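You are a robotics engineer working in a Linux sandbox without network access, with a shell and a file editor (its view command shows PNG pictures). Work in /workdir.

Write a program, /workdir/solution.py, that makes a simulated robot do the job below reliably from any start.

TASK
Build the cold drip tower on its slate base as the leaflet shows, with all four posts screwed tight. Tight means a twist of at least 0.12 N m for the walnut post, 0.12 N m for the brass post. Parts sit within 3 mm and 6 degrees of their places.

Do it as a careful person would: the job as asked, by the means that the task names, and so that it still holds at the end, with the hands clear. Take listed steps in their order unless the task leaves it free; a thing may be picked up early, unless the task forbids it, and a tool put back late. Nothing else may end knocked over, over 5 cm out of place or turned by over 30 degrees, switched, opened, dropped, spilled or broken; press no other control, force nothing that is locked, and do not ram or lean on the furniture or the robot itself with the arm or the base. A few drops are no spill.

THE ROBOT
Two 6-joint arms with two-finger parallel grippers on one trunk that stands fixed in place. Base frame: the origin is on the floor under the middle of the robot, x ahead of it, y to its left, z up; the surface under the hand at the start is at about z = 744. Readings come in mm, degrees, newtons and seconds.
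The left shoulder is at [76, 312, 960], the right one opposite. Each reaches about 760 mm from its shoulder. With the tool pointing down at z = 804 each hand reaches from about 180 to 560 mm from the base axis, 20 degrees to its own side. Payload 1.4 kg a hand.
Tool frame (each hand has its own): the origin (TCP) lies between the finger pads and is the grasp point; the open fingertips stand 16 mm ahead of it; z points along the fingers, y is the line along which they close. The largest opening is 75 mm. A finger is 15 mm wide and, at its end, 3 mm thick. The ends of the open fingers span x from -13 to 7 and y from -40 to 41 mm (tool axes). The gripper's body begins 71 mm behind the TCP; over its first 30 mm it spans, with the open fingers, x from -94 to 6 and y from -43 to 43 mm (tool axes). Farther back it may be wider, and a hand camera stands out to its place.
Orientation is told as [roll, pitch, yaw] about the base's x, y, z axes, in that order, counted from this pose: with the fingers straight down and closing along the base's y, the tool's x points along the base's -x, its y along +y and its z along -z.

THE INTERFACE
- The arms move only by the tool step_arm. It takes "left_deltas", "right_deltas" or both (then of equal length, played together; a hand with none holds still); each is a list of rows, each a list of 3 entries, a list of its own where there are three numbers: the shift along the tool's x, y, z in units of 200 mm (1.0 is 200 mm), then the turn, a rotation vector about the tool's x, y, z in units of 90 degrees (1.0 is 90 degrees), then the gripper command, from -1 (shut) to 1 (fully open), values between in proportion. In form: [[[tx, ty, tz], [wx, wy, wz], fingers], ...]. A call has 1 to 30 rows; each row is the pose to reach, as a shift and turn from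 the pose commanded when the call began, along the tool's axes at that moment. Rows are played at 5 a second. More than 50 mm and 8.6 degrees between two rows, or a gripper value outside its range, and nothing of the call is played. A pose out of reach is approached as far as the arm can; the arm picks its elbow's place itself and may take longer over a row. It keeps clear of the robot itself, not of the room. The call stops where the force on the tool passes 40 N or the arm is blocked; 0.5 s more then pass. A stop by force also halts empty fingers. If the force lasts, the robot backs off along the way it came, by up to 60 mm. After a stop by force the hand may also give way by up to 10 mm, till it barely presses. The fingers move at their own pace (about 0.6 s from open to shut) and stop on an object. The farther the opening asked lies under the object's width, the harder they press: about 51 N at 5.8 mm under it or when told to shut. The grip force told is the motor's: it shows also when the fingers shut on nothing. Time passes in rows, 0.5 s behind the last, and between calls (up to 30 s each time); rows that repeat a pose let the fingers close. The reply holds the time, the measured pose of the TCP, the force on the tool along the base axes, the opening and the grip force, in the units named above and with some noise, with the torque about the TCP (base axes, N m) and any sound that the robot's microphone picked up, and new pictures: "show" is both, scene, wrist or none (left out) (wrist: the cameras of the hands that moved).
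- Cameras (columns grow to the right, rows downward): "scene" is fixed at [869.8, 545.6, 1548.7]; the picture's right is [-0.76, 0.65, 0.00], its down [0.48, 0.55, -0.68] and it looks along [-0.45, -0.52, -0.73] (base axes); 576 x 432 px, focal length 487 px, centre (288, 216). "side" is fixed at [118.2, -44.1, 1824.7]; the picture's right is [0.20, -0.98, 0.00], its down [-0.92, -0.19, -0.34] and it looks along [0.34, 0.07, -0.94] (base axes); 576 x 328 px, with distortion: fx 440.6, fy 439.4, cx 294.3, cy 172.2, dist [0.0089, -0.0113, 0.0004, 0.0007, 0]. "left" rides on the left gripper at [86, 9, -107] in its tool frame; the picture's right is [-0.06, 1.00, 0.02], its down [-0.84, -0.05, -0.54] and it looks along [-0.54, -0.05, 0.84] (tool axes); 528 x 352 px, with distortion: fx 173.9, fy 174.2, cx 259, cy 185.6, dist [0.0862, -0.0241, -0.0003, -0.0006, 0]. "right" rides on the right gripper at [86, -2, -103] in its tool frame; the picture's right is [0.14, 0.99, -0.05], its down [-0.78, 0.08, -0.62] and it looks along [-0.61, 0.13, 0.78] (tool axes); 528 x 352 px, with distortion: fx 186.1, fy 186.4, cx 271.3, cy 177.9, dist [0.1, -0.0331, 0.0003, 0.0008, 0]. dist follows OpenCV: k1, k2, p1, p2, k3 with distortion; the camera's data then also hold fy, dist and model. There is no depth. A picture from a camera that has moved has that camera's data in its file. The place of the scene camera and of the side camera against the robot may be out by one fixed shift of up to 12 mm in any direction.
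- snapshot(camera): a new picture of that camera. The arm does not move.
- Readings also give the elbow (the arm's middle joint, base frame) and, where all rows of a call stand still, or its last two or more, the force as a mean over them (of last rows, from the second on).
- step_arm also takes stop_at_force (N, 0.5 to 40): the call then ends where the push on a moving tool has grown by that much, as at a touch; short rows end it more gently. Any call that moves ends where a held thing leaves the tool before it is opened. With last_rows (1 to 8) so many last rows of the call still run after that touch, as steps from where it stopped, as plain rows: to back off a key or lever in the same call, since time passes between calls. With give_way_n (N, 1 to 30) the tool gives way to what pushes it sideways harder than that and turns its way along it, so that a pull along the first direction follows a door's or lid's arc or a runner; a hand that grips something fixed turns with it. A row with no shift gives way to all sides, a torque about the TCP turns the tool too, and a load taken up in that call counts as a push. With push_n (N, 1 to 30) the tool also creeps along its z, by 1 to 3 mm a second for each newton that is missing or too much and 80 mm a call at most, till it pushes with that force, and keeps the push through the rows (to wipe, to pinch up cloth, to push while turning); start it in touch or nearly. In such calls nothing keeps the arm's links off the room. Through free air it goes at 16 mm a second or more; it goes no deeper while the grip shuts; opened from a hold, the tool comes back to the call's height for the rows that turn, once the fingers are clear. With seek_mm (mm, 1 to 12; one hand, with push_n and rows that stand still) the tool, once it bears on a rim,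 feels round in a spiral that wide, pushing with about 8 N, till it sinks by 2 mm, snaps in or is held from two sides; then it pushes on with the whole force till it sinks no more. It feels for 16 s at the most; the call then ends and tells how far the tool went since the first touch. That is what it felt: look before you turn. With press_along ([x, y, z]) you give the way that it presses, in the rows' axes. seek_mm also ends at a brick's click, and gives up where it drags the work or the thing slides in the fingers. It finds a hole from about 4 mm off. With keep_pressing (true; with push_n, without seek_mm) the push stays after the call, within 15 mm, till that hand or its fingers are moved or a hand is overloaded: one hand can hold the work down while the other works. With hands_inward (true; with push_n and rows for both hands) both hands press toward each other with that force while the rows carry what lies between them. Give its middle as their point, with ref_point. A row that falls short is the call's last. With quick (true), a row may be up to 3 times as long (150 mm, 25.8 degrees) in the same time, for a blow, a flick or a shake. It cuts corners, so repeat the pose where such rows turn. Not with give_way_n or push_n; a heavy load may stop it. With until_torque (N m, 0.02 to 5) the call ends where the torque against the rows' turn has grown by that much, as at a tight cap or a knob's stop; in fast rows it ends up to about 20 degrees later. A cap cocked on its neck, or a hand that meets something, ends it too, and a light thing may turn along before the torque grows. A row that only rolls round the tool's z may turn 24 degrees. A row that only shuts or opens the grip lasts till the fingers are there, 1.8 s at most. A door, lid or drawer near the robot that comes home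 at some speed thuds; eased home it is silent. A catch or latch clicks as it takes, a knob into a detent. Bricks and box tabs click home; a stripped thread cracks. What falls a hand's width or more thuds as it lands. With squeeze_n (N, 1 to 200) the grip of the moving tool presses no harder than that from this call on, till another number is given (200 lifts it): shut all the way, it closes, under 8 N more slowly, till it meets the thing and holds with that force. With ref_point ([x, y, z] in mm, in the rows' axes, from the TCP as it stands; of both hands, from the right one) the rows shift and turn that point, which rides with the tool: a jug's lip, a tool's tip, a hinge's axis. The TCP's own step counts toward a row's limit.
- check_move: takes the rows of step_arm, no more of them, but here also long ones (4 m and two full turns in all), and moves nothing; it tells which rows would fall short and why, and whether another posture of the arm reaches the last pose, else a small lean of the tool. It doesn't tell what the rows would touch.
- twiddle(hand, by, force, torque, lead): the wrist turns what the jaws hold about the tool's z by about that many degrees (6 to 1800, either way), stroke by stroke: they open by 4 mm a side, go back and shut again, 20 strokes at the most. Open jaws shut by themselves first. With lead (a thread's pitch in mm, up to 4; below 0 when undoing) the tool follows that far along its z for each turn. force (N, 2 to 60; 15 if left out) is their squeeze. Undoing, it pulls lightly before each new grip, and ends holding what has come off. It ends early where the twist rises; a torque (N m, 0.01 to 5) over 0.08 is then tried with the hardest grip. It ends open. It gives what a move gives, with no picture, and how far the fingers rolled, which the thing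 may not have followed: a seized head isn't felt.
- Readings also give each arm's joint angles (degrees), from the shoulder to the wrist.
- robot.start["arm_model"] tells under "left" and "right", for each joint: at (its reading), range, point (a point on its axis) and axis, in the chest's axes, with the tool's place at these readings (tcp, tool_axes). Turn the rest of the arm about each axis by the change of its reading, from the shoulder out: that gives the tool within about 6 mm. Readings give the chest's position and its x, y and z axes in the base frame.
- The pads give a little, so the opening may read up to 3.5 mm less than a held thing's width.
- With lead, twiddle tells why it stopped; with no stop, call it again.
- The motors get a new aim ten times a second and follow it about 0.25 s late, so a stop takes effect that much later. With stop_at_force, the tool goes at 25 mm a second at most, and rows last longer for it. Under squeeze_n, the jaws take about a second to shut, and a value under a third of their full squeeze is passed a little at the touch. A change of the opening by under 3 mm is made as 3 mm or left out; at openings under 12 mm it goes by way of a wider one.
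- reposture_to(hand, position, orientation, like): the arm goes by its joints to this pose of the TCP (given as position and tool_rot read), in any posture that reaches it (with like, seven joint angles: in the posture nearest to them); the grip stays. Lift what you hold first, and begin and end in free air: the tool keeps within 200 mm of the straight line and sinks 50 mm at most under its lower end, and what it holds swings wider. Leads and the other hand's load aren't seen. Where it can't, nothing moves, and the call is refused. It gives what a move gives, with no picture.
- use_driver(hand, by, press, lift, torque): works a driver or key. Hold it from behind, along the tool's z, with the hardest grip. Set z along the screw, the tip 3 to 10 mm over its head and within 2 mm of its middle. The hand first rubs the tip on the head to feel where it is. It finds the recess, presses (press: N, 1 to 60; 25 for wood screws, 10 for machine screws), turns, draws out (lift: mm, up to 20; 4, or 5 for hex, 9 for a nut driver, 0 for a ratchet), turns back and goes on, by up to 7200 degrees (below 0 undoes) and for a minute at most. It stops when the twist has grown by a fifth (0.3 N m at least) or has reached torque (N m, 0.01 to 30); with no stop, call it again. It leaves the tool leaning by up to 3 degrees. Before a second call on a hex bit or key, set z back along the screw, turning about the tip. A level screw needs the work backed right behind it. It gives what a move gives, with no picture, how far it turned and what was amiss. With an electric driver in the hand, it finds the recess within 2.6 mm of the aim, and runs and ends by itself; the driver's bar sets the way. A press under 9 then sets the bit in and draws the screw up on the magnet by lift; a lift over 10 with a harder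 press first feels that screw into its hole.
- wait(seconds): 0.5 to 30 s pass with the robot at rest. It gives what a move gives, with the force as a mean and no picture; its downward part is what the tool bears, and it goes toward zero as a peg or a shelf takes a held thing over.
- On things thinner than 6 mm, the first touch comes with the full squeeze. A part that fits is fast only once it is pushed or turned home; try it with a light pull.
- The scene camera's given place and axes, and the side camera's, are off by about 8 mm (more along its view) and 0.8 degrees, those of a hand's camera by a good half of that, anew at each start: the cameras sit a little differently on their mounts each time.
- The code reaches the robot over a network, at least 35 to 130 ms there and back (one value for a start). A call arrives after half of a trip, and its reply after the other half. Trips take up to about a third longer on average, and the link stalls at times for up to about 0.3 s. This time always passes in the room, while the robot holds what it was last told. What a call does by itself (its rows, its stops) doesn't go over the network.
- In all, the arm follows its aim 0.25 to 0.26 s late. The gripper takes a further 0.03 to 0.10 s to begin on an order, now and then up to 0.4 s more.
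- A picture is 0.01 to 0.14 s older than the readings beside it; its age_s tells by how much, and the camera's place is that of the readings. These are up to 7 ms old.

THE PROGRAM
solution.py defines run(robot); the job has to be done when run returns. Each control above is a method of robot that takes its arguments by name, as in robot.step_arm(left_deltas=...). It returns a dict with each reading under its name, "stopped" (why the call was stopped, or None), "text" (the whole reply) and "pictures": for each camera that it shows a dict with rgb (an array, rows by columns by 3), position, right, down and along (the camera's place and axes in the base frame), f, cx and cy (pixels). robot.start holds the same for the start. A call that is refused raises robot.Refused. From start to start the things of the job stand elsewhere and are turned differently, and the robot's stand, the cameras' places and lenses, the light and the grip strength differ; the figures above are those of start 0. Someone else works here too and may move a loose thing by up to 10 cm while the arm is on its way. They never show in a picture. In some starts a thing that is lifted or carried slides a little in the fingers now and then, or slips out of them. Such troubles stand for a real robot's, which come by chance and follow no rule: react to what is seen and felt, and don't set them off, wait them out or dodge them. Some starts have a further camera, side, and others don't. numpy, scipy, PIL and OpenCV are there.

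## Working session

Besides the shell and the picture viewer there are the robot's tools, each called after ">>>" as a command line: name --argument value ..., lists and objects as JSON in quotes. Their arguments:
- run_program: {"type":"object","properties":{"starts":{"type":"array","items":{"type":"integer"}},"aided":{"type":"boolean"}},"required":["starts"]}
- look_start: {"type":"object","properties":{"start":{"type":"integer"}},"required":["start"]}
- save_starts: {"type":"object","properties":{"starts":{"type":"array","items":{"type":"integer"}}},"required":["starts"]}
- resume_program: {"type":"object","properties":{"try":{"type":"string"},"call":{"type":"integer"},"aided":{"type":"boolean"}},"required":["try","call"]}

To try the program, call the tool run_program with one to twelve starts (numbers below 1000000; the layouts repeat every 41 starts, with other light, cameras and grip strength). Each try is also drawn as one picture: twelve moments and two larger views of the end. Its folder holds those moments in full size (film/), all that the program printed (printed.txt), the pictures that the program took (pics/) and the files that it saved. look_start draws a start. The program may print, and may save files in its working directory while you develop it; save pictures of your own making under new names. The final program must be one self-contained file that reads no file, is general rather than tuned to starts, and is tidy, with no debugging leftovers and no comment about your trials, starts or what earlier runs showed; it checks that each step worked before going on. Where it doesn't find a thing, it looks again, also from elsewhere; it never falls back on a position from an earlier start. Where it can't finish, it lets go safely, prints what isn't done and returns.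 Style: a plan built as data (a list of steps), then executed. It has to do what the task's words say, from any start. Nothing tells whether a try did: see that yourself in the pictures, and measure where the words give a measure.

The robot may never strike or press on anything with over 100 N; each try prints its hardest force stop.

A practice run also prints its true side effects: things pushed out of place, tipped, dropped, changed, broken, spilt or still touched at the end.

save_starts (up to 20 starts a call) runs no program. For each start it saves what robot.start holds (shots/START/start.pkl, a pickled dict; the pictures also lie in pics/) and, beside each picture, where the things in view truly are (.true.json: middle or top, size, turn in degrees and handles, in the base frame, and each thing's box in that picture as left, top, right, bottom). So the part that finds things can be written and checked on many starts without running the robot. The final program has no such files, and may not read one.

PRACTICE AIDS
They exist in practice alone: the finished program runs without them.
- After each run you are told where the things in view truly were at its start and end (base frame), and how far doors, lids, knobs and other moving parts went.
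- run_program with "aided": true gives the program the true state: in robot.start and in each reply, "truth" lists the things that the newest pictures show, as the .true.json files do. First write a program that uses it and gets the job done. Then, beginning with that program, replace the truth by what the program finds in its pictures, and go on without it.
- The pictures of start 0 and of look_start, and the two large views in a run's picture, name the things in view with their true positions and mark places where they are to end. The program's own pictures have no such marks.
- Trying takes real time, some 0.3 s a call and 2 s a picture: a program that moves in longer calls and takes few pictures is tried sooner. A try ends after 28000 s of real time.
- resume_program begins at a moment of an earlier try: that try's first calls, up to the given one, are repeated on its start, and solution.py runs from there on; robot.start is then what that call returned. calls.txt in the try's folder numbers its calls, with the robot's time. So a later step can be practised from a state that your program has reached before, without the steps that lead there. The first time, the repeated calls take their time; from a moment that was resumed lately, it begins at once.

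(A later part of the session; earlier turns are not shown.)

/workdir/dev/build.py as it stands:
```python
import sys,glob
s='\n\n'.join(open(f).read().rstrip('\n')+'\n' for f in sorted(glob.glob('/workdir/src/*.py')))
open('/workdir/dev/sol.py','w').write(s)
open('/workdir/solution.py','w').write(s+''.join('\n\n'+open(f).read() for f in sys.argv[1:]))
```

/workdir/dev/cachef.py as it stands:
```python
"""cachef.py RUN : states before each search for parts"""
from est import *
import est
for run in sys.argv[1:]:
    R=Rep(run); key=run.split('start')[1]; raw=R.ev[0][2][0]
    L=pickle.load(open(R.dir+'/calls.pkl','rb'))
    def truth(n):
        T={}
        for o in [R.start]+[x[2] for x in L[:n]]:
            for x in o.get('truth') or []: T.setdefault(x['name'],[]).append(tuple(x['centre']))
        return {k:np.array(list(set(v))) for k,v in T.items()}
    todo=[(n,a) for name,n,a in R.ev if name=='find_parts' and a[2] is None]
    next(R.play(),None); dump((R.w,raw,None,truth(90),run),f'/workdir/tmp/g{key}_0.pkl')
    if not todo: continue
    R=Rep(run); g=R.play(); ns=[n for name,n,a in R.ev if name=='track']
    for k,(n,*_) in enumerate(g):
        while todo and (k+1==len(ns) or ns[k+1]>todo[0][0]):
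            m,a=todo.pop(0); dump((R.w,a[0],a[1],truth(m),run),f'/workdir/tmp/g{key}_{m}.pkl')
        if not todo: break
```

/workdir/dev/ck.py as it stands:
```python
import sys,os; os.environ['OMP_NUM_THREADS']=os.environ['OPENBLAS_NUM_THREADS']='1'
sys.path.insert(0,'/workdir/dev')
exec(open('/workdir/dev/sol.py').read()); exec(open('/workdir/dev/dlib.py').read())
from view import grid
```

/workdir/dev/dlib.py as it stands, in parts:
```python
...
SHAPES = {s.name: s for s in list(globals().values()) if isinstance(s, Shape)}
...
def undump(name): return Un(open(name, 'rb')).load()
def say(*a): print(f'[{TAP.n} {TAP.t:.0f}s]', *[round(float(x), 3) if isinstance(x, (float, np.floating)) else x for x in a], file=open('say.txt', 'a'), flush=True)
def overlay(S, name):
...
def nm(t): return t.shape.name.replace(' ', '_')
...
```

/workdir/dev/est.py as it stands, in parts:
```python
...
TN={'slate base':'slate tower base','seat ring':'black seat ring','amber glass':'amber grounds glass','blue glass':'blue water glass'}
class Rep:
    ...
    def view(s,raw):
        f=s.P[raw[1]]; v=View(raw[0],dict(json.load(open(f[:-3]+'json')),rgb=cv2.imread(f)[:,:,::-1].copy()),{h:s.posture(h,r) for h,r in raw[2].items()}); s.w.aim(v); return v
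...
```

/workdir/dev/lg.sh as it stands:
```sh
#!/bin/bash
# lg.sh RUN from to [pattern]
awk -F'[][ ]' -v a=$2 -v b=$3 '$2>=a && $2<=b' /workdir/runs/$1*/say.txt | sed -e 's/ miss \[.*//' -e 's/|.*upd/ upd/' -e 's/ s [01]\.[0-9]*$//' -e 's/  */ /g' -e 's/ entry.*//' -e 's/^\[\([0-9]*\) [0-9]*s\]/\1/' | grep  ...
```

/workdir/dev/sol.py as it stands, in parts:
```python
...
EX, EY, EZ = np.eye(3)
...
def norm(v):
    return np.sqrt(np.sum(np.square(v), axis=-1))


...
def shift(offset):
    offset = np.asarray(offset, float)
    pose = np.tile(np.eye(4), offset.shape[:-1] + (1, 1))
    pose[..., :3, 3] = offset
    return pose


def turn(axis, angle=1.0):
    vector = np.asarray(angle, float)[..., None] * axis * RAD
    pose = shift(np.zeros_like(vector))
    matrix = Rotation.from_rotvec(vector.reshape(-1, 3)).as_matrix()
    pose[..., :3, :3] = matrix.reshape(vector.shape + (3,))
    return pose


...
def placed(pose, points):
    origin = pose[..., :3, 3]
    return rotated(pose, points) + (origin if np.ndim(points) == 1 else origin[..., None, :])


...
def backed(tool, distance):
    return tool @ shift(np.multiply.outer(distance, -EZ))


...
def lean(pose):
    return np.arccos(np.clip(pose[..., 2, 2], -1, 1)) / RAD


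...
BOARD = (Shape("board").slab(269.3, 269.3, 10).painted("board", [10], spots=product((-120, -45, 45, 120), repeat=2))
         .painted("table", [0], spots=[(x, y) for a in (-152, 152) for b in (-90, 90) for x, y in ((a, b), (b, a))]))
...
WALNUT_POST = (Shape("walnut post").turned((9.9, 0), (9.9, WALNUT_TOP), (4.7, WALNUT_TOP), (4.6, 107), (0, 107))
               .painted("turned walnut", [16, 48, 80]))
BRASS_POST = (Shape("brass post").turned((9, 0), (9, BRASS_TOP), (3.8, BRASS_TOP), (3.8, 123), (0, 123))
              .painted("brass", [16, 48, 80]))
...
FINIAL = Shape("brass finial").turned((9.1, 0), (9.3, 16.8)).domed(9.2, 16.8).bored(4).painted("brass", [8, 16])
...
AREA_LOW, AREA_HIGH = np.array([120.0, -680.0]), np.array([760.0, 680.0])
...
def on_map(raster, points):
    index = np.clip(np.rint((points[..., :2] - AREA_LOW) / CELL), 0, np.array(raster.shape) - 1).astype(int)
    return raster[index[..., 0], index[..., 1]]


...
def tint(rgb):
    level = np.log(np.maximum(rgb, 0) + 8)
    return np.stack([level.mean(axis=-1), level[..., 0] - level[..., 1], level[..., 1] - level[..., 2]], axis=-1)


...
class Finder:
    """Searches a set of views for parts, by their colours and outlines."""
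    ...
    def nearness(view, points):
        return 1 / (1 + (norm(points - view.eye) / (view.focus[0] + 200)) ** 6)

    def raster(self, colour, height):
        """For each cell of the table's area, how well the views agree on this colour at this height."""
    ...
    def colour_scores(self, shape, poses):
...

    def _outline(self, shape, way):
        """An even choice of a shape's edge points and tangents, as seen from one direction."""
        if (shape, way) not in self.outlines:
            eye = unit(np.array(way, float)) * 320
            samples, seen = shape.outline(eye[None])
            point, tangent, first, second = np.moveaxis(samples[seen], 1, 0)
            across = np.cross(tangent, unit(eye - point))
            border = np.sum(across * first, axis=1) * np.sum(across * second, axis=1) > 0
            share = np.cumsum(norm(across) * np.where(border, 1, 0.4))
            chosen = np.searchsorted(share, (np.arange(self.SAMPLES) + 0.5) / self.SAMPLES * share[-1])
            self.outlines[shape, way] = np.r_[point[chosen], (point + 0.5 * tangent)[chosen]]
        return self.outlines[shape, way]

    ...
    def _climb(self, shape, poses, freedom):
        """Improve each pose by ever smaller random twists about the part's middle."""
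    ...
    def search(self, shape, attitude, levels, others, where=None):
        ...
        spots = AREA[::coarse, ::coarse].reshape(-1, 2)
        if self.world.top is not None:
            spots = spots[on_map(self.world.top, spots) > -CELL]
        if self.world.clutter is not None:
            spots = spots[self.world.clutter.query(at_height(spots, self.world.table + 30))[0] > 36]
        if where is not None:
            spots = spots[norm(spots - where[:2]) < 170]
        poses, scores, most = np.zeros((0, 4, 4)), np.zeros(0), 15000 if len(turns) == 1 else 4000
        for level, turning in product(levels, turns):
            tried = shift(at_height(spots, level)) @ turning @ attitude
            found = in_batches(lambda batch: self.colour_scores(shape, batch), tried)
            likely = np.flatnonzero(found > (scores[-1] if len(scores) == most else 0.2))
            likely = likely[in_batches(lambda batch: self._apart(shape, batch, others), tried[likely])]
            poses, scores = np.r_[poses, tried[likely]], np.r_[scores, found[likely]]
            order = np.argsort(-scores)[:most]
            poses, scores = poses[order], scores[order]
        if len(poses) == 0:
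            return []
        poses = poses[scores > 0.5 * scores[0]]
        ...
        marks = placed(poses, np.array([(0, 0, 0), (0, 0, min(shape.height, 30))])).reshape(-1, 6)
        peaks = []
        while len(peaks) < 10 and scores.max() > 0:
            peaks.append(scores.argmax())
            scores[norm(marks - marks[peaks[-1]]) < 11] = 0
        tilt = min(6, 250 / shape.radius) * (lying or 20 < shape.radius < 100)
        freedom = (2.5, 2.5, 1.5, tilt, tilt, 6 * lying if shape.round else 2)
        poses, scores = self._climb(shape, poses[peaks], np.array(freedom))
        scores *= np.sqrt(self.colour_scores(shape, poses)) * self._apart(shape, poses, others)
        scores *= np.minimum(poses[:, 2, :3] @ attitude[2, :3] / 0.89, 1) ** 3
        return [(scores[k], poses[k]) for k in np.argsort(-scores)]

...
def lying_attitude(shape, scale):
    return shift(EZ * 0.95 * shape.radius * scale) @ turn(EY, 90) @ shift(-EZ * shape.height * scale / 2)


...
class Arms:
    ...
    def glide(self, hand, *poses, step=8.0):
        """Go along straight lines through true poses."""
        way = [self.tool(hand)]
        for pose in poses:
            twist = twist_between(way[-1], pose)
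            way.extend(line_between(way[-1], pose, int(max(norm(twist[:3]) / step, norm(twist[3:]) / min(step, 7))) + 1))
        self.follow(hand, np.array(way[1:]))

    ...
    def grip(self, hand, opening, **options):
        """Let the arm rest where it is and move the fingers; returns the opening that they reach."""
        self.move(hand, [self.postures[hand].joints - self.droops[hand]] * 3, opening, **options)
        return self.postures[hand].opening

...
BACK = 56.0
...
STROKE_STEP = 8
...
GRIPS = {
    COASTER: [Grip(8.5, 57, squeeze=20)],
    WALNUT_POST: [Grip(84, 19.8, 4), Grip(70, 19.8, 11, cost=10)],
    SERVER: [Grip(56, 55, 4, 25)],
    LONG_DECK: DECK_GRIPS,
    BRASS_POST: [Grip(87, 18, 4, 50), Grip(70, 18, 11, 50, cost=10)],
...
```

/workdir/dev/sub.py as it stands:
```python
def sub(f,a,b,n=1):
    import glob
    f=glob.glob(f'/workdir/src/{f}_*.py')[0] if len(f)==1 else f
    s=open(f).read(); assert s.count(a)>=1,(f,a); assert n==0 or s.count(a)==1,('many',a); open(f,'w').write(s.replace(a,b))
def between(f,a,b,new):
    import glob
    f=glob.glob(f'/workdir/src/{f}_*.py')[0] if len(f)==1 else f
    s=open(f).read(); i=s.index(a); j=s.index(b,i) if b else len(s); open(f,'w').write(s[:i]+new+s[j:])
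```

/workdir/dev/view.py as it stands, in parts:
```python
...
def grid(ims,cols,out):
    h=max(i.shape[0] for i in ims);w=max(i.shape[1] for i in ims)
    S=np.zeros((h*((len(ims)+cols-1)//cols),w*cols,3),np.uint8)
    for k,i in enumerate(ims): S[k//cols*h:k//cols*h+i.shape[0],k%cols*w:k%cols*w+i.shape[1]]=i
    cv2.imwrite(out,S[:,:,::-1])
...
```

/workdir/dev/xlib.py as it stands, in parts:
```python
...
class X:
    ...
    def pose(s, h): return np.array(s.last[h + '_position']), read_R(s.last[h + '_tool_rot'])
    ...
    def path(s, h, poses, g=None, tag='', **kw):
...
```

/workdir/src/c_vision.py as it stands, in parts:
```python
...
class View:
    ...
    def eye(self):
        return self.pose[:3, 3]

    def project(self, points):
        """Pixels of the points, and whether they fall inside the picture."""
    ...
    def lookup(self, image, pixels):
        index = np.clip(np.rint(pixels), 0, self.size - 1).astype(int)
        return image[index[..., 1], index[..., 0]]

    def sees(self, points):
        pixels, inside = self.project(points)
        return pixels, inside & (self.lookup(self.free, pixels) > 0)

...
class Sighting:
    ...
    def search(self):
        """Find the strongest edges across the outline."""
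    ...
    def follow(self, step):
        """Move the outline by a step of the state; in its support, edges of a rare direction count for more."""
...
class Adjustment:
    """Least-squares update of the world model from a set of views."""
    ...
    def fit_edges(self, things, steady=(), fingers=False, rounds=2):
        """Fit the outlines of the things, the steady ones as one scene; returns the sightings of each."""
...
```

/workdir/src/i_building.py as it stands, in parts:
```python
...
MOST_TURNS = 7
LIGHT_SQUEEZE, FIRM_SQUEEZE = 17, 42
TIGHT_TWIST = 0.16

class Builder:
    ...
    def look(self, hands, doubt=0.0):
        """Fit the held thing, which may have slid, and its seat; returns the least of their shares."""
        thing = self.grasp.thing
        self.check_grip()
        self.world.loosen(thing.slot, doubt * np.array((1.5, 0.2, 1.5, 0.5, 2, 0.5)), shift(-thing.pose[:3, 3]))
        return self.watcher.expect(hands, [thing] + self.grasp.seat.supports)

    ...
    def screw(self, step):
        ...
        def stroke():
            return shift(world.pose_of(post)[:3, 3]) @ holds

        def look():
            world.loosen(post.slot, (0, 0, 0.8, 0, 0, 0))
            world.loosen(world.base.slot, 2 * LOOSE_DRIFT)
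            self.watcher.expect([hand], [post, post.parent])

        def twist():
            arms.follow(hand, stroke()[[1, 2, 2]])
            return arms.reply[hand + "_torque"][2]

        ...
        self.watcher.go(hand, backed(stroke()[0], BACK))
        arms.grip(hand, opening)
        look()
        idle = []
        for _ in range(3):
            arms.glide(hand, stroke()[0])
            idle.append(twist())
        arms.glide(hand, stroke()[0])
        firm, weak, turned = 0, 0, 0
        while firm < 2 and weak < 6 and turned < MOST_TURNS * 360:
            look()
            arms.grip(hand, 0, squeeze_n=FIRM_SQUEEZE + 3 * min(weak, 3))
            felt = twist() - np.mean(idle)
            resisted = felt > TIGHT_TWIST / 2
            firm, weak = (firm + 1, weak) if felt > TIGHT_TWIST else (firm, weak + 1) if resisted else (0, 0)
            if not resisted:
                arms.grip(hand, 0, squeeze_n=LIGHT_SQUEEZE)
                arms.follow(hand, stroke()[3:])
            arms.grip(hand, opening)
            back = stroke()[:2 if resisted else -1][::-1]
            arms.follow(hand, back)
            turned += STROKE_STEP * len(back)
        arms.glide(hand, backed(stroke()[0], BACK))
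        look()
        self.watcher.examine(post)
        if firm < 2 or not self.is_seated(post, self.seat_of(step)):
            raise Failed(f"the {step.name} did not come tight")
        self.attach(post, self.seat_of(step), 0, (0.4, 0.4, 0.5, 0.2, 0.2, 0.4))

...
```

```bash
cd /workdir/dev; pkill -f cachef; sed -i "s/^def say(\*a): print/def say(*a): TAP and print/" dlib.py; (python3 cachef.py 023_start205 023_start154 023_start131 023_start124 023_start127 > /tmp/c1.txt 2>&1 &); (python3 cachef.py 023_start134 023_start128 023_start139 023_start147 023_start129 > /tmp/c2.txt 2>&1 &) ; cd ..; bash dev/lg.sh 023_start205 200 470 'sweep|follow|grip|MISFIT|FAIL' | grep -E "sweep|follow . 3 |squeeze_n': (45|48|51)|MISFIT|FAIL" | cut -c1-90; bash dev/lg.sh 023_start129 82 135 'plan|obs|SET' | cut -c1-130
```

```text
200 MISFIT walnut_post held [-4.9 2.2 12.8] askew 1.1
210 MISFIT walnut_post held [-0.4 0.2 5. ] askew 0.2
216 MISFIT walnut_post free [ 1. -0.7 2.4] askew 0.5
216 sweep right 112 30.0
229 follow r 3 [-0.7 -1.7 -1. -0.1 0. -0.1] tz 0.14
231 follow r 3 [-0.2 0. 1.1 -0.1 -0. -0.5] tz -0.08
233 follow r 3 [ 1.3 -0.8 -0.1 0. 0.1 -0.2] tz 0.14
235 follow r 3 [ 1.5 -0.8 0.2 0. -0.2 -0.5] tz -0.1
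237 follow r 3 [ 1.5 -2. 0.6 -0.2 -0.3 0. ] tz 0.12
239 follow r 3 [ 0.4 -0.1 -0.2 -0.3 -0.1 -0.4] tz -0.09
244 follow r 3 [-2.5 -8.4 2.6 -0.7 0.8 -0.5] tz 0.11
257 follow r 3 [-1. -5.2 3.1 -0.3 0.4 -0.5] tz 0.12
270 follow r 3 [-1.2 -5.9 1.6 -0.6 0.6 -0.6] tz 0.13
283 follow r 3 [-0.4 -3.9 2.5 -0.4 0.4 -0.2] tz 0.13
296 follow r 3 [-1. -5.1 2.6 -0.3 0.4 -0.4] tz 0.13
309 follow r 3 [-0.6 -4.5 4.4 -0.1 0.2 -0.2] tz 0.1
322 follow r 3 [-0.7 -3.8 1.9 -0.3 0.3 -0.4] tz 0.08
335 follow r 3 [-1.2 -5.4 2.4 -0.4 0.5 -0.4] tz 0.08
348 follow r 3 [-0.1 -3.6 4.6 -0.3 0.2 -0.4] tz 0.09
361 follow r 3 [-0.3 -3.9 4.1 -0.3 0.1 -0.2] tz 0.13
374 follow r 3 [-1.3 -5.6 2.1 -0.5 0.5 -0.5] tz 0.14
387 follow r 3 [ 0. -3.5 1.9 -0.2 0.1 0.6] tz 0.29
394 grip r 0 {'squeeze_n': 45} -> 19.8 43.2
396 follow r 3 [ 0.1 -4.1 5.3 -0.2 0.1 0.4] tz 0.26
403 grip r 0 {'squeeze_n': 48} -> 19.8 51.2
405 follow r 3 [ 0.5 -2.5 1.1 -0.1 -0.4 0.4] tz 0.23
412 grip r 0 {'squeeze_n': 51} -> 19.8 51.5
414 follow r 3 [ 1. -2.5 2.4 -0.1 -0. 0.5] tz 0.22
421 grip r 0 {'squeeze_n': 51} -> 19.8 50.8
423 follow r 3 [ 0. -4.8 2.1 -0.1 -0.1 0.3] tz 0.26
430 grip r 0 {'squeeze_n': 51} -> 19.8 51.1
432 follow r 3 [-0.9 -5.8 0.1 -0.7 0.5 0.1] tz 0.32
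439 grip r 0 {'squeeze_n': 51} -> 19.8 51.4
441 follow r 3 [-0. -4.6 1.1 -0.4 -0. 0.2] tz 0.28
454 FAILED the first walnut post did not come tight in carry_out>screw
454 sweep right 112 30.0
465 follow r 3 [ 0. -1.5 0. -0.2 0.1 -0.2] tz 0.09
467 follow r 3 [-0.6 -0.4 -0.4 -0.3 0. -0.5] tz -0.09
469 follow r 3 [ 0.7 0.3 1.5 0. -0.3 0.1] tz 0.14
82 plan cork_coaster [ 244. -178. 743.] lean 0 left tilt 24 grip 0 merit -30.0 
85 obs l cork_coaster=0.87 upd [-0.3 0.3 0.5 -0.2 -0.1 -0. ]
85 plan cork_coaster [ 244. -178. 744.] lean 0 left tilt 24 grip 0 merit -29.7 
90 obs l cork_coaster=0.76 upd [ 0.6 -0.4 -0.1 -0.1 0.2 -0.1]
95 obs l cork_coaster=0.87 upd [ 0.6 -0.1 0.1 0.2 0.1 -0.1]
106 obs l cork_coaster=0.85 upd [-0.5 0. 0.4 -0.4 1.5 0.2]
106 SETDOWN
109 obs r slate_base=0.77 upd [ 0.2 -0.2 0.4 0. 0. 0. ]
113 obs lr cork_coaster=0.80 slate_base=0.80 upd [-0.7 -0.1 0.9 0.1 -1.9 -0. ]
117 obs lr cork_coaster=0.83 slate_base=0.82 upd [ 0.3 0.1 -0.3 0. -0.2 -0. ]
121 obs lr cork_coaster=0.80 slate_base=0.82 upd [ 0. 0. -0.2 -0. -0.1 0. ]
125 obs lr cork_coaster=0.76 slate_base=0.83 upd [ 0.1 0. 0. 0.2 0.1 -0.1]
131 obs lr cork_coaster=0.84 upd [-0.9 -0.5 0.5 0.8 0. -0. ]
131 plan cork_coaster [249. -65. 734.] lean 1 right tilt 6 grip 0 merit -18.8 
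```

```bash
cd /workdir && cat > /tmp/e5.py <<'EOF'
import sys; sys.path.insert(0,'/workdir/dev')
from sub import *
between('i','''        firm, weak, turned = 0, 0, 0''','''        arms.glide(hand, backed(stroke()[0], BACK))
        look()''','''        resisted, turned = [], 0
        while sum(felt > AMPLE_TWIST for felt in resisted) < 2 and len(resisted) < 7 and turned < MOST_TURNS * 360:
            look()
            arms.grip(hand, 0, squeeze_n=FIRM_SQUEEZE + 3 * min(sum(felt < AMPLE_TWIST for felt in resisted), 3))
            felt = twist() - np.mean(idle)
            resisted = resisted + [felt] if felt > AMPLE_TWIST / 2 else []
            if not resisted:
                arms.grip(hand, 0, squeeze_n=LIGHT_SQUEEZE)
                arms.follow(hand, stroke()[3:])
            arms.grip(hand, opening)
            back = stroke()[:2 if resisted else -1][::-1]
            arms.follow(hand, back)
            turned += STROKE_STEP * len(back)
''')
sub('i','if firm < 2 or not','if len(resisted) < 2 or max(resisted) < TIGHT_TWIST or not')
sub('i','TIGHT_TWIST = 0.16','TIGHT_TWIST, AMPLE_TWIST = 0.13, 0.16')
EOF
python3 /tmp/e5.py; sleep 420; cat /tmp/c1.txt /tmp/c2.txt; ls tmp/g[0-9]*.pkl | tr '\n' ' '; pgrep -f cachef
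```

```text
tmp/g128_0.pkl tmp/g128_1813.pkl tmp/g131_0.pkl tmp/g131_1537.pkl tmp/g131_1676.pkl tmp/g131_2253.pkl tmp/g134_0.pkl tmp/g134_2035.pkl tmp/g134_643.pkl tmp/g139_0.pkl tmp/g139_1510.pkl tmp/g147_0.pkl tmp/g154_0.pkl tmp/g154_1864.pkl tmp/g205_0.pkl tmp/g205_2252.pkl tmp/g205_2350.pkl tmp/g205_2442.pkl tmp/g205_2546.pkl tmp/g205_836.pkl 10427
10429
```

```bash
cd /workdir && python3 dev/build.py && cd dev && cat > t56.py <<'EOF'
"""candidates of the searches, with their distance to the truth"""
from est import *
import time
def load(key):
    w,raw,shapes,truth,run=undump(f'/workdir/tmp/g{key}.pkl'); R=Rep(run); R.w=w; V=[R.view(r) for r in raw]
    st=[t for t in w.things if not t.holder]; Adjustment(w,V).fit_edges(st,st)
    return w,V,shapes,truth
def off(w,truth,shape,pose):
    d=truth['slate tower base'].mean(0)[:2]-w.base.pose[:2,3]
    return norm(truth.get(TN.get(shape.name,shape.name),np.zeros((1,3)))[:,:2]-d-placed(pose,EZ*shape.height/2)[:2]).min()
def ground(F,shape,pose,extra=12):
    w=F.world; ring=placed(pose,EZ*shape.height/2)+turn(EZ,np.arange(0,360,20))[:,:3,0]*(shape.radius+extra)
    return np.maximum(on_map(F.raster('table',w.table),ring),on_map(F.raster('board',w.table+10),ring)).mean()
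if __name__=='__main__':
  for key in sys.argv[1:]:
    w,V,shapes,truth=load(key); shape=SHAPES[shapes[0]] if shapes else FINIAL
    w.things=[t for t in w.things if t.shape is not shape]; F=Finder(w,V); others=[t for t in w.things if not t.holder and t.shape is not BOARD]; lv=[w.table,w.table+10*w.scale]
    c=F.search(shape,np.eye(4),lv,others)+(F.search(shape,lying_attitude(shape,w.scale),lv,others) if shape.slender else [])
    c.sort(key=lambda p:-p[0]); out=[]
    for k,(s,p) in enumerate(c):
        ok=off(w,truth,shape,p)<15
        if k<4 or ok and len(out)<8: out.append(f"{'*'*int(ok)}{s:.2f}({p[0,3]:.0f},{p[1,3]:.0f} L{lean(p):.0f} g{ground(F,shape,p):.2f})")
    print(key,shape.name[-6:],*out,flush=True)
EOF
sleep 200; python3 t56.py 205_0 205_2252 205_2546 154_0 154_1864 131_0 131_1537 131_1676 131_2253 134_0 134_2035 128_0 128_1813 139_1510 205_836 134_643
```

```text
Traceback (most recent call last):
  File "/workdir/dev/t56.py", line 16, in <module>
    w,V,shapes,truth=load(key); shape=SHAPES[shapes[0]] if shapes else FINIAL
                     ~~~~^^^^^
  File "/workdir/dev/t56.py", line 5, in load
    w,raw,shapes,truth,run=undump(f'/workdir/tmp/g{key}.pkl'); R=Rep(run); R.w=w; V=[R.view(r) for r in raw]
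                                                                                                        ^^^
TypeError: 'int' object is not iterable
```

```bash
cd /workdir/dev && sed -i "s/R.w=w; V=\[R.view(r) for r in raw\]/R.w=w; raw=raw if shapes else [a for nme,n,a in R.ev if nme=='survey'][0][0]; V=[R.view(r) for r in raw]/" t56.py && python3 t56.py 205_0 205_2252 205_2546 154_0 154_1864 131_0 131_1537 131_1676 131_2253 134_0 134_2035 128_0 128_1813 139_1510 205_836 134_643
```

```text
205_0 finial *0.46(458,246 L0 g0.64) *0.45(458,246 L0 g0.65) *0.45(458,246 L0 g0.64) *0.44(458,246 L0 g0.64) *0.42(458,246 L0 g0.64) *0.36(460,247 L0 g0.63) *0.21(583,328 L0 g0.48) *0.20(584,324 L0 g0.51)
205_2252 finial 0.36(478,448 L94 g0.23) 0.34(478,449 L90 g0.24) 0.33(483,450 L82 g0.29) 0.33(467,447 L90 g0.26) *0.28(587,325 L0 g0.57) *0.27(580,324 L0 g0.50) *0.27(581,323 L0 g0.45)
205_2546 finial 0.34(474,448 L79 g0.25) 0.34(473,447 L86 g0.26) 0.33(471,443 L90 g0.28) 0.32(477,453 L76 g0.25) *0.31(585,325 L0 g0.54) *0.31(585,325 L0 g0.55) *0.28(580,324 L0 g0.48)
154_0 finial *0.40(471,455 L0 g0.40) *0.40(471,454 L0 g0.40) 0.35(409,627 L99 g0.19) 0.34(396,554 L89 g0.23) *0.29(529,399 L0 g0.35)
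154_1864 finial *0.47(512,399 L65 g0.54) *0.46(531,401 L86 g0.56) *0.45(532,401 L82 g0.55) *0.43(509,397 L78 g0.55) *0.42(510,397 L78 g0.52) *0.40(527,401 L0 g0.57) *0.39(526,401 L0 g0.57) *0.38(534,401 L96 g0.54)
131_0 finial *0.46(570,348 L0 g0.47) *0.46(570,348 L0 g0.43) 0.31(361,581 L79 g0.08) 0.30(363,587 L79 g0.06)
131_1537 reader 0.28(719,70 L36 g0.31) 0.28(721,68 L37 g0.32) 0.24(705,62 L23 g0.45) 0.23(709,60 L29 g0.45)
131_1676 reader *0.34(464,-349 L8 g0.73) *0.34(462,-349 L2 g0.72) *0.30(466,-347 L3 g0.72) 0.18(650,205 L8 g0.55)
131_2253 finial *0.41(624,236 L0 g0.47) *0.41(624,236 L0 g0.47) *0.41(624,236 L0 g0.48) *0.31(629,237 L0 g0.42)
134_0 finial *0.51(361,-111 L0 g0.60) *0.50(361,-111 L0 g0.59) *0.50(361,-111 L0 g0.61) *0.49(361,-111 L0 g0.61) *0.49(361,-111 L0 g0.61) *0.38(588,-76 L0 g0.40) *0.38(590,-77 L0 g0.38) *0.30(378,-104 L89 g0.57)
134_2035 finial *0.51(590,-74 L0 g0.49) *0.51(587,-76 L0 g0.45) *0.50(586,-76 L0 g0.47) *0.49(591,-73 L0 g0.46) *0.49(592,-73 L0 g0.50) *0.48(592,-73 L0 g0.50) *0.48(589,-74 L0 g0.47) *0.48(593,-72 L0 g0.49)
128_0 finial *0.60(322,361 L0 g0.63) *0.59(322,361 L0 g0.63) *0.59(322,361 L0 g0.71) *0.59(322,361 L0 g0.71) *0.59(322,361 L0 g0.70) *0.34(568,362 L0 g0.27) *0.33(569,362 L0 g0.28) *0.32(315,365 L85 g0.73)
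128_1813 finial *0.47(568,363 L0 g0.51) *0.46(569,363 L0 g0.51) *0.46(569,363 L0 g0.51) 0.34(486,527 L90 g0.34)
139_1510 reader *0.46(500,-122 L8 g0.85) *0.46(501,-123 L1 g0.85) *0.45(501,-123 L2 g0.85) *0.45(502,-123 L8 g0.85) *0.44(502,-123 L4 g0.85) *0.44(503,-123 L9 g0.85) *0.43(503,-123 L4 g0.85) *0.43(504,-123 L9 g0.85)
205_836 server *0.41(560,-257 L1 g0.54) *0.40(559,-257 L1 g0.54) *0.39(560,-259 L2 g0.54) *0.38(564,-258 L3 g0.54) *0.36(557,-258 L1 g0.52) *0.36(565,-259 L1 g0.53) *0.35(557,-259 L2 g0.52) *0.35(564,-258 L3 g0.54)
134_643 server *0.33(489,286 L90 g0.42) *0.32(489,287 L89 g0.43) *0.30(413,271 L96 g0.50) *0.30(414,270 L97 g0.51) *0.29(490,288 L89 g0.41) *0.29(415,267 L91 g0.48)
```

```bash
cd /workdir && cat > /tmp/e6.py <<'EOF'
import sys; sys.path.insert(0,'/workdir/dev')
from sub import *
sub('d','''    def _outline(self''','''    def ground_scores(self, middles, radius):
        """How plainly the table, a board or the base shows around each place, as it does around a part."""
        world = self.world
        if world.top is None:
            return np.ones(len(middles))
        ground = np.maximum(self.raster("table", world.table), self.raster("board", world.table + BOARD.height))
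        circles = middles[:, None, :2] + turn(EZ, np.arange(0, 360, 20))[:, :2, 0] * (radius + 12)
        shown = np.where(norm(circles - world.base.pose[:2, 3]) < 90, 0.5, on_map(ground, circles))
        return np.minimum(shown.mean(axis=1) / 0.45, 1) ** 2

    def _outline(self''')
sub('d','''        for level, turning in product(levels, turns):''','''        extent = shape.height / 2 if lying else shape.radius
        grounds = self.ground_scores(spots, extent)
        spots, grounds = spots[grounds > 0.25], grounds[grounds > 0.25]
        for level, turning in product(levels, turns):''')
sub('d','self.colour_scores(shape, batch), tried)','self.colour_scores(shape, batch), tried) * grounds')
sub('d','''        scores *= np.sqrt(self.colour_scores(shape, poses)) * self._apart''','''        grounds = self.ground_scores(placed(poses, EZ * shape.height / 2), extent)
        scores *= np.sqrt(self.colour_scores(shape, poses) * grounds) * self._apart''')
EOF
python3 /tmp/e6.py; python3 dev/build.py; cd dev; sed -i 's/if k<4 or ok and len(out)<8:/if k<2 or all(o.startswith("*")!=ok for o in out):/' t56.py; python3 t56.py 205_2252 205_2546 154_1864 131_1537 131_1676 131_2253 134_2035 128_1813 147_2849 147_2936 139_1510 205_836 134_643
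cat > t57.py <<'EOF'
import glob,re,sys,numpy as np
R={}
for f in sorted(sum([glob.glob(f'/workdir/runs/{a}/say.txt') for a in sys.argv[1:]],[])):
    L=[l for l in open(f) if re.search(r' obs | plan |FAIL|SEEK| grip ',l)]
    for k in range(1,len(L)-5):
        m=re.search(r'obs . (\w+)=(\S+)',L[k])
        if m and ' plan '+m[1] in L[k+1] and 'obs' in L[k+2]:
            s=[m[2]]+[re.search(r'=(\S+)',l)[1] for l in L[k+2:k+4] if ' obs ' in l]; ok='grip' in L[k+4] and 'FAIL' not in L[k+5]
            R.setdefault(m[1],[[],[]])[ok].append([float(x) for x in s])
for k,(bad,good) in R.items():
    g=np.array([x for x in good if len(x)==3]); print(f'{k:14}',np.sort(g[:,0])[:5],np.median(g[:,0]),np.sort(g[:,1:].min(1))[:3],'BAD',*bad)
EOF
python3 t57.py '021*' '023*'
```

```text
205_2252 finial *0.35(595,325 L82 g0.53) *0.35(595,327 L83 g0.56) 0.18(412,434 L0 g0.42)
205_2546 finial *0.39(573,324 L65 g0.54) *0.38(595,327 L78 g0.54) 0.14(533,301 L0 g0.89)
154_1864 finial *0.47(512,399 L65 g0.54) *0.45(532,401 L82 g0.55) 0.17(338,-355 L0 g0.76)
131_1537 reader 0.23(704,53 L23 g0.50) 0.23(703,54 L24 g0.50)
131_1676 reader *0.34(464,-349 L8 g0.73) *0.34(462,-349 L2 g0.72) 0.18(650,205 L8 g0.55)
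131_2253 finial *0.41(624,236 L0 g0.47) *0.41(624,236 L0 g0.47) 0.17(592,298 L0 g0.77)
134_2035 finial *0.52(589,-74 L0 g0.49) *0.52(589,-74 L0 g0.49) 0.26(416,625 L0 g0.40)
128_1813 finial *0.47(568,363 L0 g0.51) *0.46(568,363 L0 g0.51) 0.21(417,520 L0 g0.42)
147_2849 finial *0.40(564,294 L0 g0.55) *0.39(564,294 L0 g0.55) 0.18(513,314 L0 g0.83)
147_2936 finial *0.33(566,293 L0 g0.52) *0.33(566,292 L0 g0.53) 0.16(512,251 L0 g0.78)
139_1510 reader *0.46(500,-122 L8 g0.85) *0.46(501,-123 L1 g0.85)
205_836 server *0.41(560,-257 L1 g0.54) *0.40(559,-257 L1 g0.54) 0.31(589,105 L89 g0.68)
134_643 server *0.34(488,286 L90 g0.42) *0.33(489,287 L90 g0.43) 0.28(520,294 L79 g0.43)
cork_coaster   [0.63 0.67 0.71 0.71 0.73] 0.78 [-1.   -1.    0.54] BAD
walnut_post    [0.64 0.71 0.76 0.78 0.79] 0.87 [0.61 0.74 0.75] BAD
glass_server   [0.53 0.55 0.59 0.6  0.63] 0.64 [0.49 0.51 0.56] BAD [0.81, 0.78, 0.77] [0.52, 0.45]
long_deck      [0.83 0.88 0.89 0.9  0.9 ] 0.92 [0.83 0.87 0.88] BAD
brass_post     [0.64 0.67 0.78 0.82 0.82] 0.88 [0.75 0.79 0.82] BAD
seat_ring      [0.85 0.86 0.87 0.89 0.89] 0.95 [0.37 0.78 0.8 ] BAD [0.96, 0.38, 0.36]
amber_glass    [0.51 0.56 0.57 0.6  0.65] 0.69 [0.55 0.59 0.59] BAD [0.66, 0.65, 0.68]
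white_filter   [0.66 0.71 0.75 0.75 0.76] 0.78 [0.6  0.61 0.65] BAD [0.86, 0.81, 0.2]
drip_spreader  [0.51 0.51 0.58 0.61 0.62] 0.76 [0.55 0.59 0.59] BAD [0.38, 0.32] [0.46, 0.43, 0.36] [0.47, 0.32]
short_deck     [0.88 0.9  0.92 0.96 0.96] 0.97 [-1.    0.88  0.89] BAD
blue_glass     [0.64 0.65 0.65 0.67 0.71] 0.76 [0.55 0.6  0.61] BAD
drip_nozzle    [0.54 0.72 0.72 0.72 0.74] 0.77 [0.6  0.61 0.65] BAD
walnut_cover   [0.67 0.73 0.73 0.74 0.78] 0.835 [0.71 0.71 0.72] BAD
brass_finial   [0.61 0.62 0.62 0.66 0.71] 0.97 [0.57 0.64 0.66] BAD [0.87, 0.67, 0.7] [0.58, 0.67, 0.68] [0.46, 0.44, 0.32] [0.45, 0.46, 0.37] [0.39, 0.37, 0.35] [0.92, 0.92, 0.97] [0.93, 0.94, 0.95] [0.52, 0.46] [0.51, 0.3] [0.55, 0.56, 0.44] [0.47, 0.52, 0.47] [0.51, 0.39] [0.52, 0.37] [0.51, 0.48] [0.57, 0.33] [0.51, 0.46, 0.35]
```

```bash
cd /workdir/dev; cat > t58.py <<'EOF'
from t56 import *
ims=[]
for key,name in (('131_0','drip spreader'),('131_1537','drip spreader'),('139_0','drip spreader'),('205_0','glass server')):
    w,V,shapes,truth=load(key); shape=SHAPES[name]
    d=truth['slate tower base'].mean(0)[:2]-w.base.pose[:2,3]; p=truth[name][0]; pose=shift(np.r_[p[:2]-d,w.table+10*w.scale])
    print(key,'near',[(nm(t),t.pose[:3,3].round()) for t in w.things if norm(t.pose[:2,3]-pose[:2,3])<45],pose[:3,3])
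    F=Finder(w,V); P=shift(pose[:3,3]+np.array(list(product((-8,-4,0,4,8),(-8,-4,0,4,8),[0])))); P,s=F._climb(shape,P,np.array((2.5,2.5,1.5,3,3,0))); k=s.argmax()
    print('  edge',s[k],P[k,:3,3],'colour',F.colour_scores(shape,P[k:k+1]),'g',ground(F,shape,P[k]))
    w.things=[t for t in w.things if t.shape is not shape]; others=[t for t in w.things if not t.holder and t.shape is not BOARD]
    print('  ',[(round(float(s),2),*p[:2,3].round().tolist()) for s,p in F.search(shape,np.eye(4),[w.table,w.table+10*w.scale],others)[::2]])
    m=placed(P[k],EZ*8)
    for v in sorted([v for v in V if v.sees(m[None])[1][0]],key=lambda v:norm(v.eye-m))[:6]:
        ims.append(cv2.resize(cv2.getRectSubPix(v.rgb,(80,80),tuple(map(float,v.project(m)[0]))),None,fx=2,fy=2)[::-1,::-1])
grid(ims,6,'/workdir/tmp/a.png')
EOF
python3 t58.py
```

```text
131_0 near [('board', array([ 486., -343.,  749.]))] [ 462.04 -349.46  759.37]
  edge 0.5238261342040625 [ 462.47 -348.37  761.49] colour [0.42] g 0.7056
   [(0.33, 463.0, -350.0), (0.29, 717.0, 61.0), (0.29, 704.0, 52.0), (0.28, 703.0, 74.0), (0.27, 719.0, 52.0)]
131_1537 near [('board', array([ 485., -345.,  748.]))] [ 461.79 -348.53  758.72]
  edge 0.5156112387293806 [ 460.26 -349.47  761.34] colour [0.38] g 0.722
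   [(0.27, 696.0, 54.0), (0.23, 715.0, 52.0), (0.21, 708.0, 45.0), (0.2, 697.0, 47.0), (0.17, 638.0, 265.0)]
139_0 near [('board', array([ 488., -132.,  747.]))] [ 498.97 -122.14  756.89]
  edge 0.5042535248830071 [ 501.26 -121.3   756.64] colour [0.48] g 0.7026
   [(0.35, 501.0, -121.0), (0.34, 715.0, 247.0), (0.34, 501.0, -121.0), (0.33, 721.0, 247.0), (0.33, 502.0, -123.0)]
205_0 near [] [ 562.06 -259.28  758.09]
  edge 0.47583966133585653 [ 561.27 -258.03  754.32] colour [0.65] g 0.5063
   [(0.38, 559.0, -258.0), (0.37, 560.0, -257.0), (0.37, 559.0, -258.0), (0.35, 563.0, -258.0), (0.35, 562.0, -257.0)]
```

View /workdir/tmp/a.png

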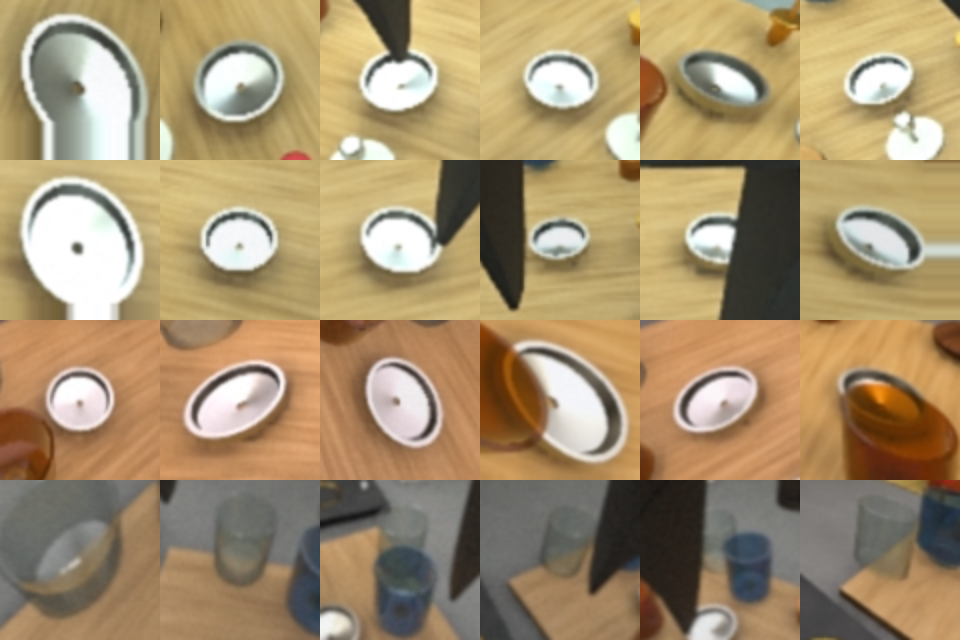

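```bash
cd /workdir/dev; grep -n "ground_scores\|AMPLE" ../src/*.py | cut -c1-120; cat t47.py t48.py; ls ../tmp/*.pkl | wc -l; ls ../tmp | grep -v "^[gk][0-9]\|^fin" | tr '\n' ' ' | cut -c1-1500
```

```text
../src/d_finding.py:69:    SAMPLES = 48
../src/d_finding.py:111:    def ground_scores(self, middles, radius):
../src/d_finding.py:130:            chosen = np.searchsorted(share, (np.arange(self.SAMPLES) + 0.5) / self.SAMPLES * sha
../src/d_finding.py:155:            seen, across = seen[:, :self.SAMPLES], heading(pixels[:, self.SAMPLES:] - pixels[:, 
../src/d_finding.py:156:            strengths = self._strengths(view, pixels[:, :self.SAMPLES] * seen[..., None], across
../src/d_finding.py:201:        grounds = self.ground_scores(spots, extent)
../src/d_finding.py:223:        grounds = self.ground_scores(placed(poses, EZ * shape.height / 2), extent)
../src/i_building.py:10:TIGHT_TWIST, AMPLE_TWIST = 0.13, 0.16
../src/i_building.py:305:        while sum(felt > AMPLE_TWIST for felt in resisted) < 2 and len(resisted) < 7 and turned
../src/i_building.py:307:            arms.grip(hand, 0, squeeze_n=FIRM_SQUEEZE + 3 * min(sum(felt < AMPLE_TWIST for felt
../src/i_building.py:309:            resisted = resisted + [felt] if felt > AMPLE_TWIST / 2 else []
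"""cache surveys"""
from est import *
from multiprocessing import Pool
def job(d):
    R=Rep(d,fresh=True); list(R.play([n for name,n,a in R.ev if name=='survey'][0]+.5))
    for v in R.V: v.smooth=None
    dump((R.w,R.V,R.start.get('truth')),f'/workdir/tmp/sv_{d}.pkl')
Pool(2).map(job,[f.split('/')[-2] for p in sys.argv[1:] for f in sorted(glob.glob(f'/workdir/runs/{p}*/events.pkl'))],1)
"""scores of the true place against the best wrong one"""
from est import *
def load(f):
    w,V,T=undump(f)
    for v in V: v.smooth=cv2.GaussianBlur(v.rgb.astype(np.float32),(0,0),.6)
    b=w.base; B=[x for x in T if x['name']=='slate tower base'][0]; tb=shift((*B['centre'][:2],B['foot_top_z'][0]))@turn(EZ,B['yaw'])
    if tb[:3,0]@b.pose[:3,0]<0: tb=tb@turn(EZ,180)
    return w,V,[(x['name'],placed(b.pose@inverse(tb),x['centre'])) for x in T]
if __name__=='__main__':
  for f in sorted(glob.glob('/workdir/tmp/sv_*.pkl')):
    w,V,T=load(f); F=Finder(w,V); print(f[16:-4],end=' ')
    for sh in [SHAPES[a] for a in sys.argv[1:]]:
        C=[c for n,c in T if n==TN.get(sh.name,sh.name)]; r=F.search(sh,np.eye(4),[w.table,w.table+10*w.scale],[t for t in w.things if t.shape not in(BOARD,sh)])
        ok=[min(norm(placed(p,EZ*sh.height/2)-c) for c in C)<14 for s,p in r]
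        for want in (True,False):
            x=[(s,p) for (s,p),o in zip(r,ok) if o==want][:1]
            print(*[f'{s:.2f}(c{F.colour_scores(sh,p[None])[0]:.2f} l{lean(p):.0f} {p[:2,3].round() if not want else ""})' for s,p in x] or ['-'],end=' ')
        print('|',end=' ')
    print()
98
a.png b.png cam016_start52.pkl cam016_start69.pkl cam016_start81.pkl e52.txt e69.txt e81.txt f010_start41.pkl f010_start43.pkl f010_start47.pkl f010_start49.pkl f010_start52.pkl f010_start56.pkl f010_start58.pkl f010_start69.pkl f010_start72.pkl f010_start74.pkl f010_start76.pkl f010_start81.pkl glass_016_start52.pkl glass_016_start81.pkl hand.py layout.py leaf.py one.pkl round_020_start103.pkl round_020_start108.pkl round_020_start69.pkl round_020_start85.pkl sba_005_start1.pkl sba_005_start14.pkl sba_005_start4.pkl seek.pkl settles.pkl sheet.py sol_021.py src_016 src_c10a src_c7 src_c8a src_c9a src_ctx3 stat_a.pkl stat_b.pkl sv_020_start101.pkl sv_020_start103.pkl sv_020_start108.pkl sv_020_start69.pkl sv_020_start85.pkl sv_020_start98.pkl t11.txt truth.py w009.pkl w009_start82.pkl w010_start41.pkl w010_start43.pkl w010_start47.pkl w010_start49.pkl w010_start52.pkl w010_start56.pkl w010_start58.pkl w010_start69.pkl w010_start72.pkl w010_start74.pkl w010_start76.pkl w010_start81.pkl 
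```

```bash
cd /workdir/dev; time python3 t47.py 021_ 023_; cat > t59.py <<'EOF'
from t48 import *
A=[]
for f in sorted(glob.glob('/workdir/tmp/sv_02[13]*.pkl')):
    w,V,T=load(f); c=[c for n,c in T if n=='drip spreader'][0]; pts=c+turn(EZ,np.arange(0,360,60))[:,:3,0]*14; X=[]
    for v in V:
        p,s=v.sees(pts)
        if Finder.nearness(v,c)>.4: X+=list(tint(v.lookup(v.smooth,p[s]))-w.greys[v.hand])
    X=np.array(X); A.append(X)
    bad=[f'{nm(t)}{t.pose[:2,3].round()}' for t in w.things if t.shape in GRIPS and t.shape not in (WALNUT_POST,BRASS_POST) and min([norm(placed(t.pose,EZ*t.shape.height/2)-c) for n,c in T if n==TN.get(t.shape.name,t.shape.name)],default=0)>14]
    print(f[25:-4],np.percentile(X[:,0],(10,30,50,70,90)),np.median(X[:,1:],0),len(w.things),*bad)
A=np.concatenate(A); print(np.histogram(A[:,0],np.arange(-1,1.3,.2))[0])
EOF
python3 t59.py
```

```text
100 [-0.06  0.51  0.6   0.64  0.65] [0.03 0.03] 22
113 [-0.44 -0.01  0.34  0.47  0.48] [0.02 0.04] 22 brass_finial[405. 557.] brass_finial[402. 555.]
115 [0.08 0.43 0.59 0.62 0.64] [0.01 0.02] 22
116 [-0.11  0.23  0.55  0.62  0.67] [ 0.04 -0.  ] 22
117 [-0.22  0.09  0.58  0.64  0.67] [0.02 0.04] 22
125 [-0.2   0.26  0.52  0.54  0.61] [0.02 0.03] 22 brass_finial[ 198. -476.]
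164 [-0.28  0.21  0.55  0.6   0.62] [-0.03 -0.01] 22
90 [-0.07  0.46  0.54  0.58  0.64] [0.02 0.06] 22 brass_finial[ 371. -427.]
97 [-0.16  0.3   0.6   0.6   0.61] [ 0.01 -0.02] 22
99 [-0.12  0.35  0.53  0.63  0.7 ] [0.02 0.01] 22
124 [0.05 0.47 0.69 0.71 0.73] [0.03 0.01] 22
127 [0.04 0.46 0.7  0.74 0.83] [0.03 0.  ] 22 seat_ring[411. -29.] brass_finial[451. 357.]
128 [-0.33  0.1   0.36  0.42  0.43] [0.04 0.03] 22 brass_finial[522. 227.]
129 [-0.04  0.33  0.61  0.64  0.66] [0.03 0.07] 22
131 [-0.25  0.29  0.45  0.46  0.47] [ 0.13 -0.03] 22 drip_spreader[705.  56.] brass_finial[589. 301.]
134 [-0.21  0.13  0.6   0.64  0.7 ] [0.04 0.03] 22 brass_finial[424. 691.]
139 [-0.68  0.53  0.66  0.71  0.77] [ 0. -0.] 22 brass_finial[570. 526.]
147 [-0.09  0.3   0.59  0.74  0.75] [0.02 0.02] 22
154 [-0.26  0.07  0.59  0.75  0.75] [0.07 0.02] 22 brass_finial[402. 553.] brass_finial[390. 549.]
205 [0.1  0.5  0.6  0.63 0.68] [-0.   -0.01] 22 glass_server[664. 346.]
[  0   8  15  53  54  58  83 180 254   3   0]
real	9m8.143s
user	17m45.886s
sys	0m2.288s
```

```bash
cd /workdir/dev; cat > t60.py <<'EOF'
from t48 import *
ims=[]
for k in sys.argv[1:]:
    w,V,T=load(glob.glob(f'/workdir/tmp/sv_*start{k}.pkl')[0]); F=Finder(w,V)
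    im=np.uint8(255*np.dstack([F.raster('brass',w.table+12),F.raster('board',w.table+10),F.raster('table',w.table)]).astype(float)); im[w.top<0]//=3
    im=cv2.resize(im,None,fx=2,fy=2); px=lambda p:tuple(np.rint((p[:2]-AREA_LOW)[::-1]/2).astype(int).tolist())
    for p in w.clutter.data: cv2.circle(im,px(p),0,(255,255,255))
    for t in w.things:
        if t.shape.round: cv2.circle(im,px(placed(t.pose,EZ*t.shape.height/2)),int(t.shape.radius/2),(255,255,255))
    for n,c in T: cv2.circle(im,px(c),1,(255,0,255),-1)
    cv2.putText(im,k,(3,14),0,.5,(255,255,0)); ims.append(im)
grid(ims,2,'/workdir/tmp/a.png')
EOF
python3 t60.py 154 113 127 131 134 205
```

```text
(no output)
```

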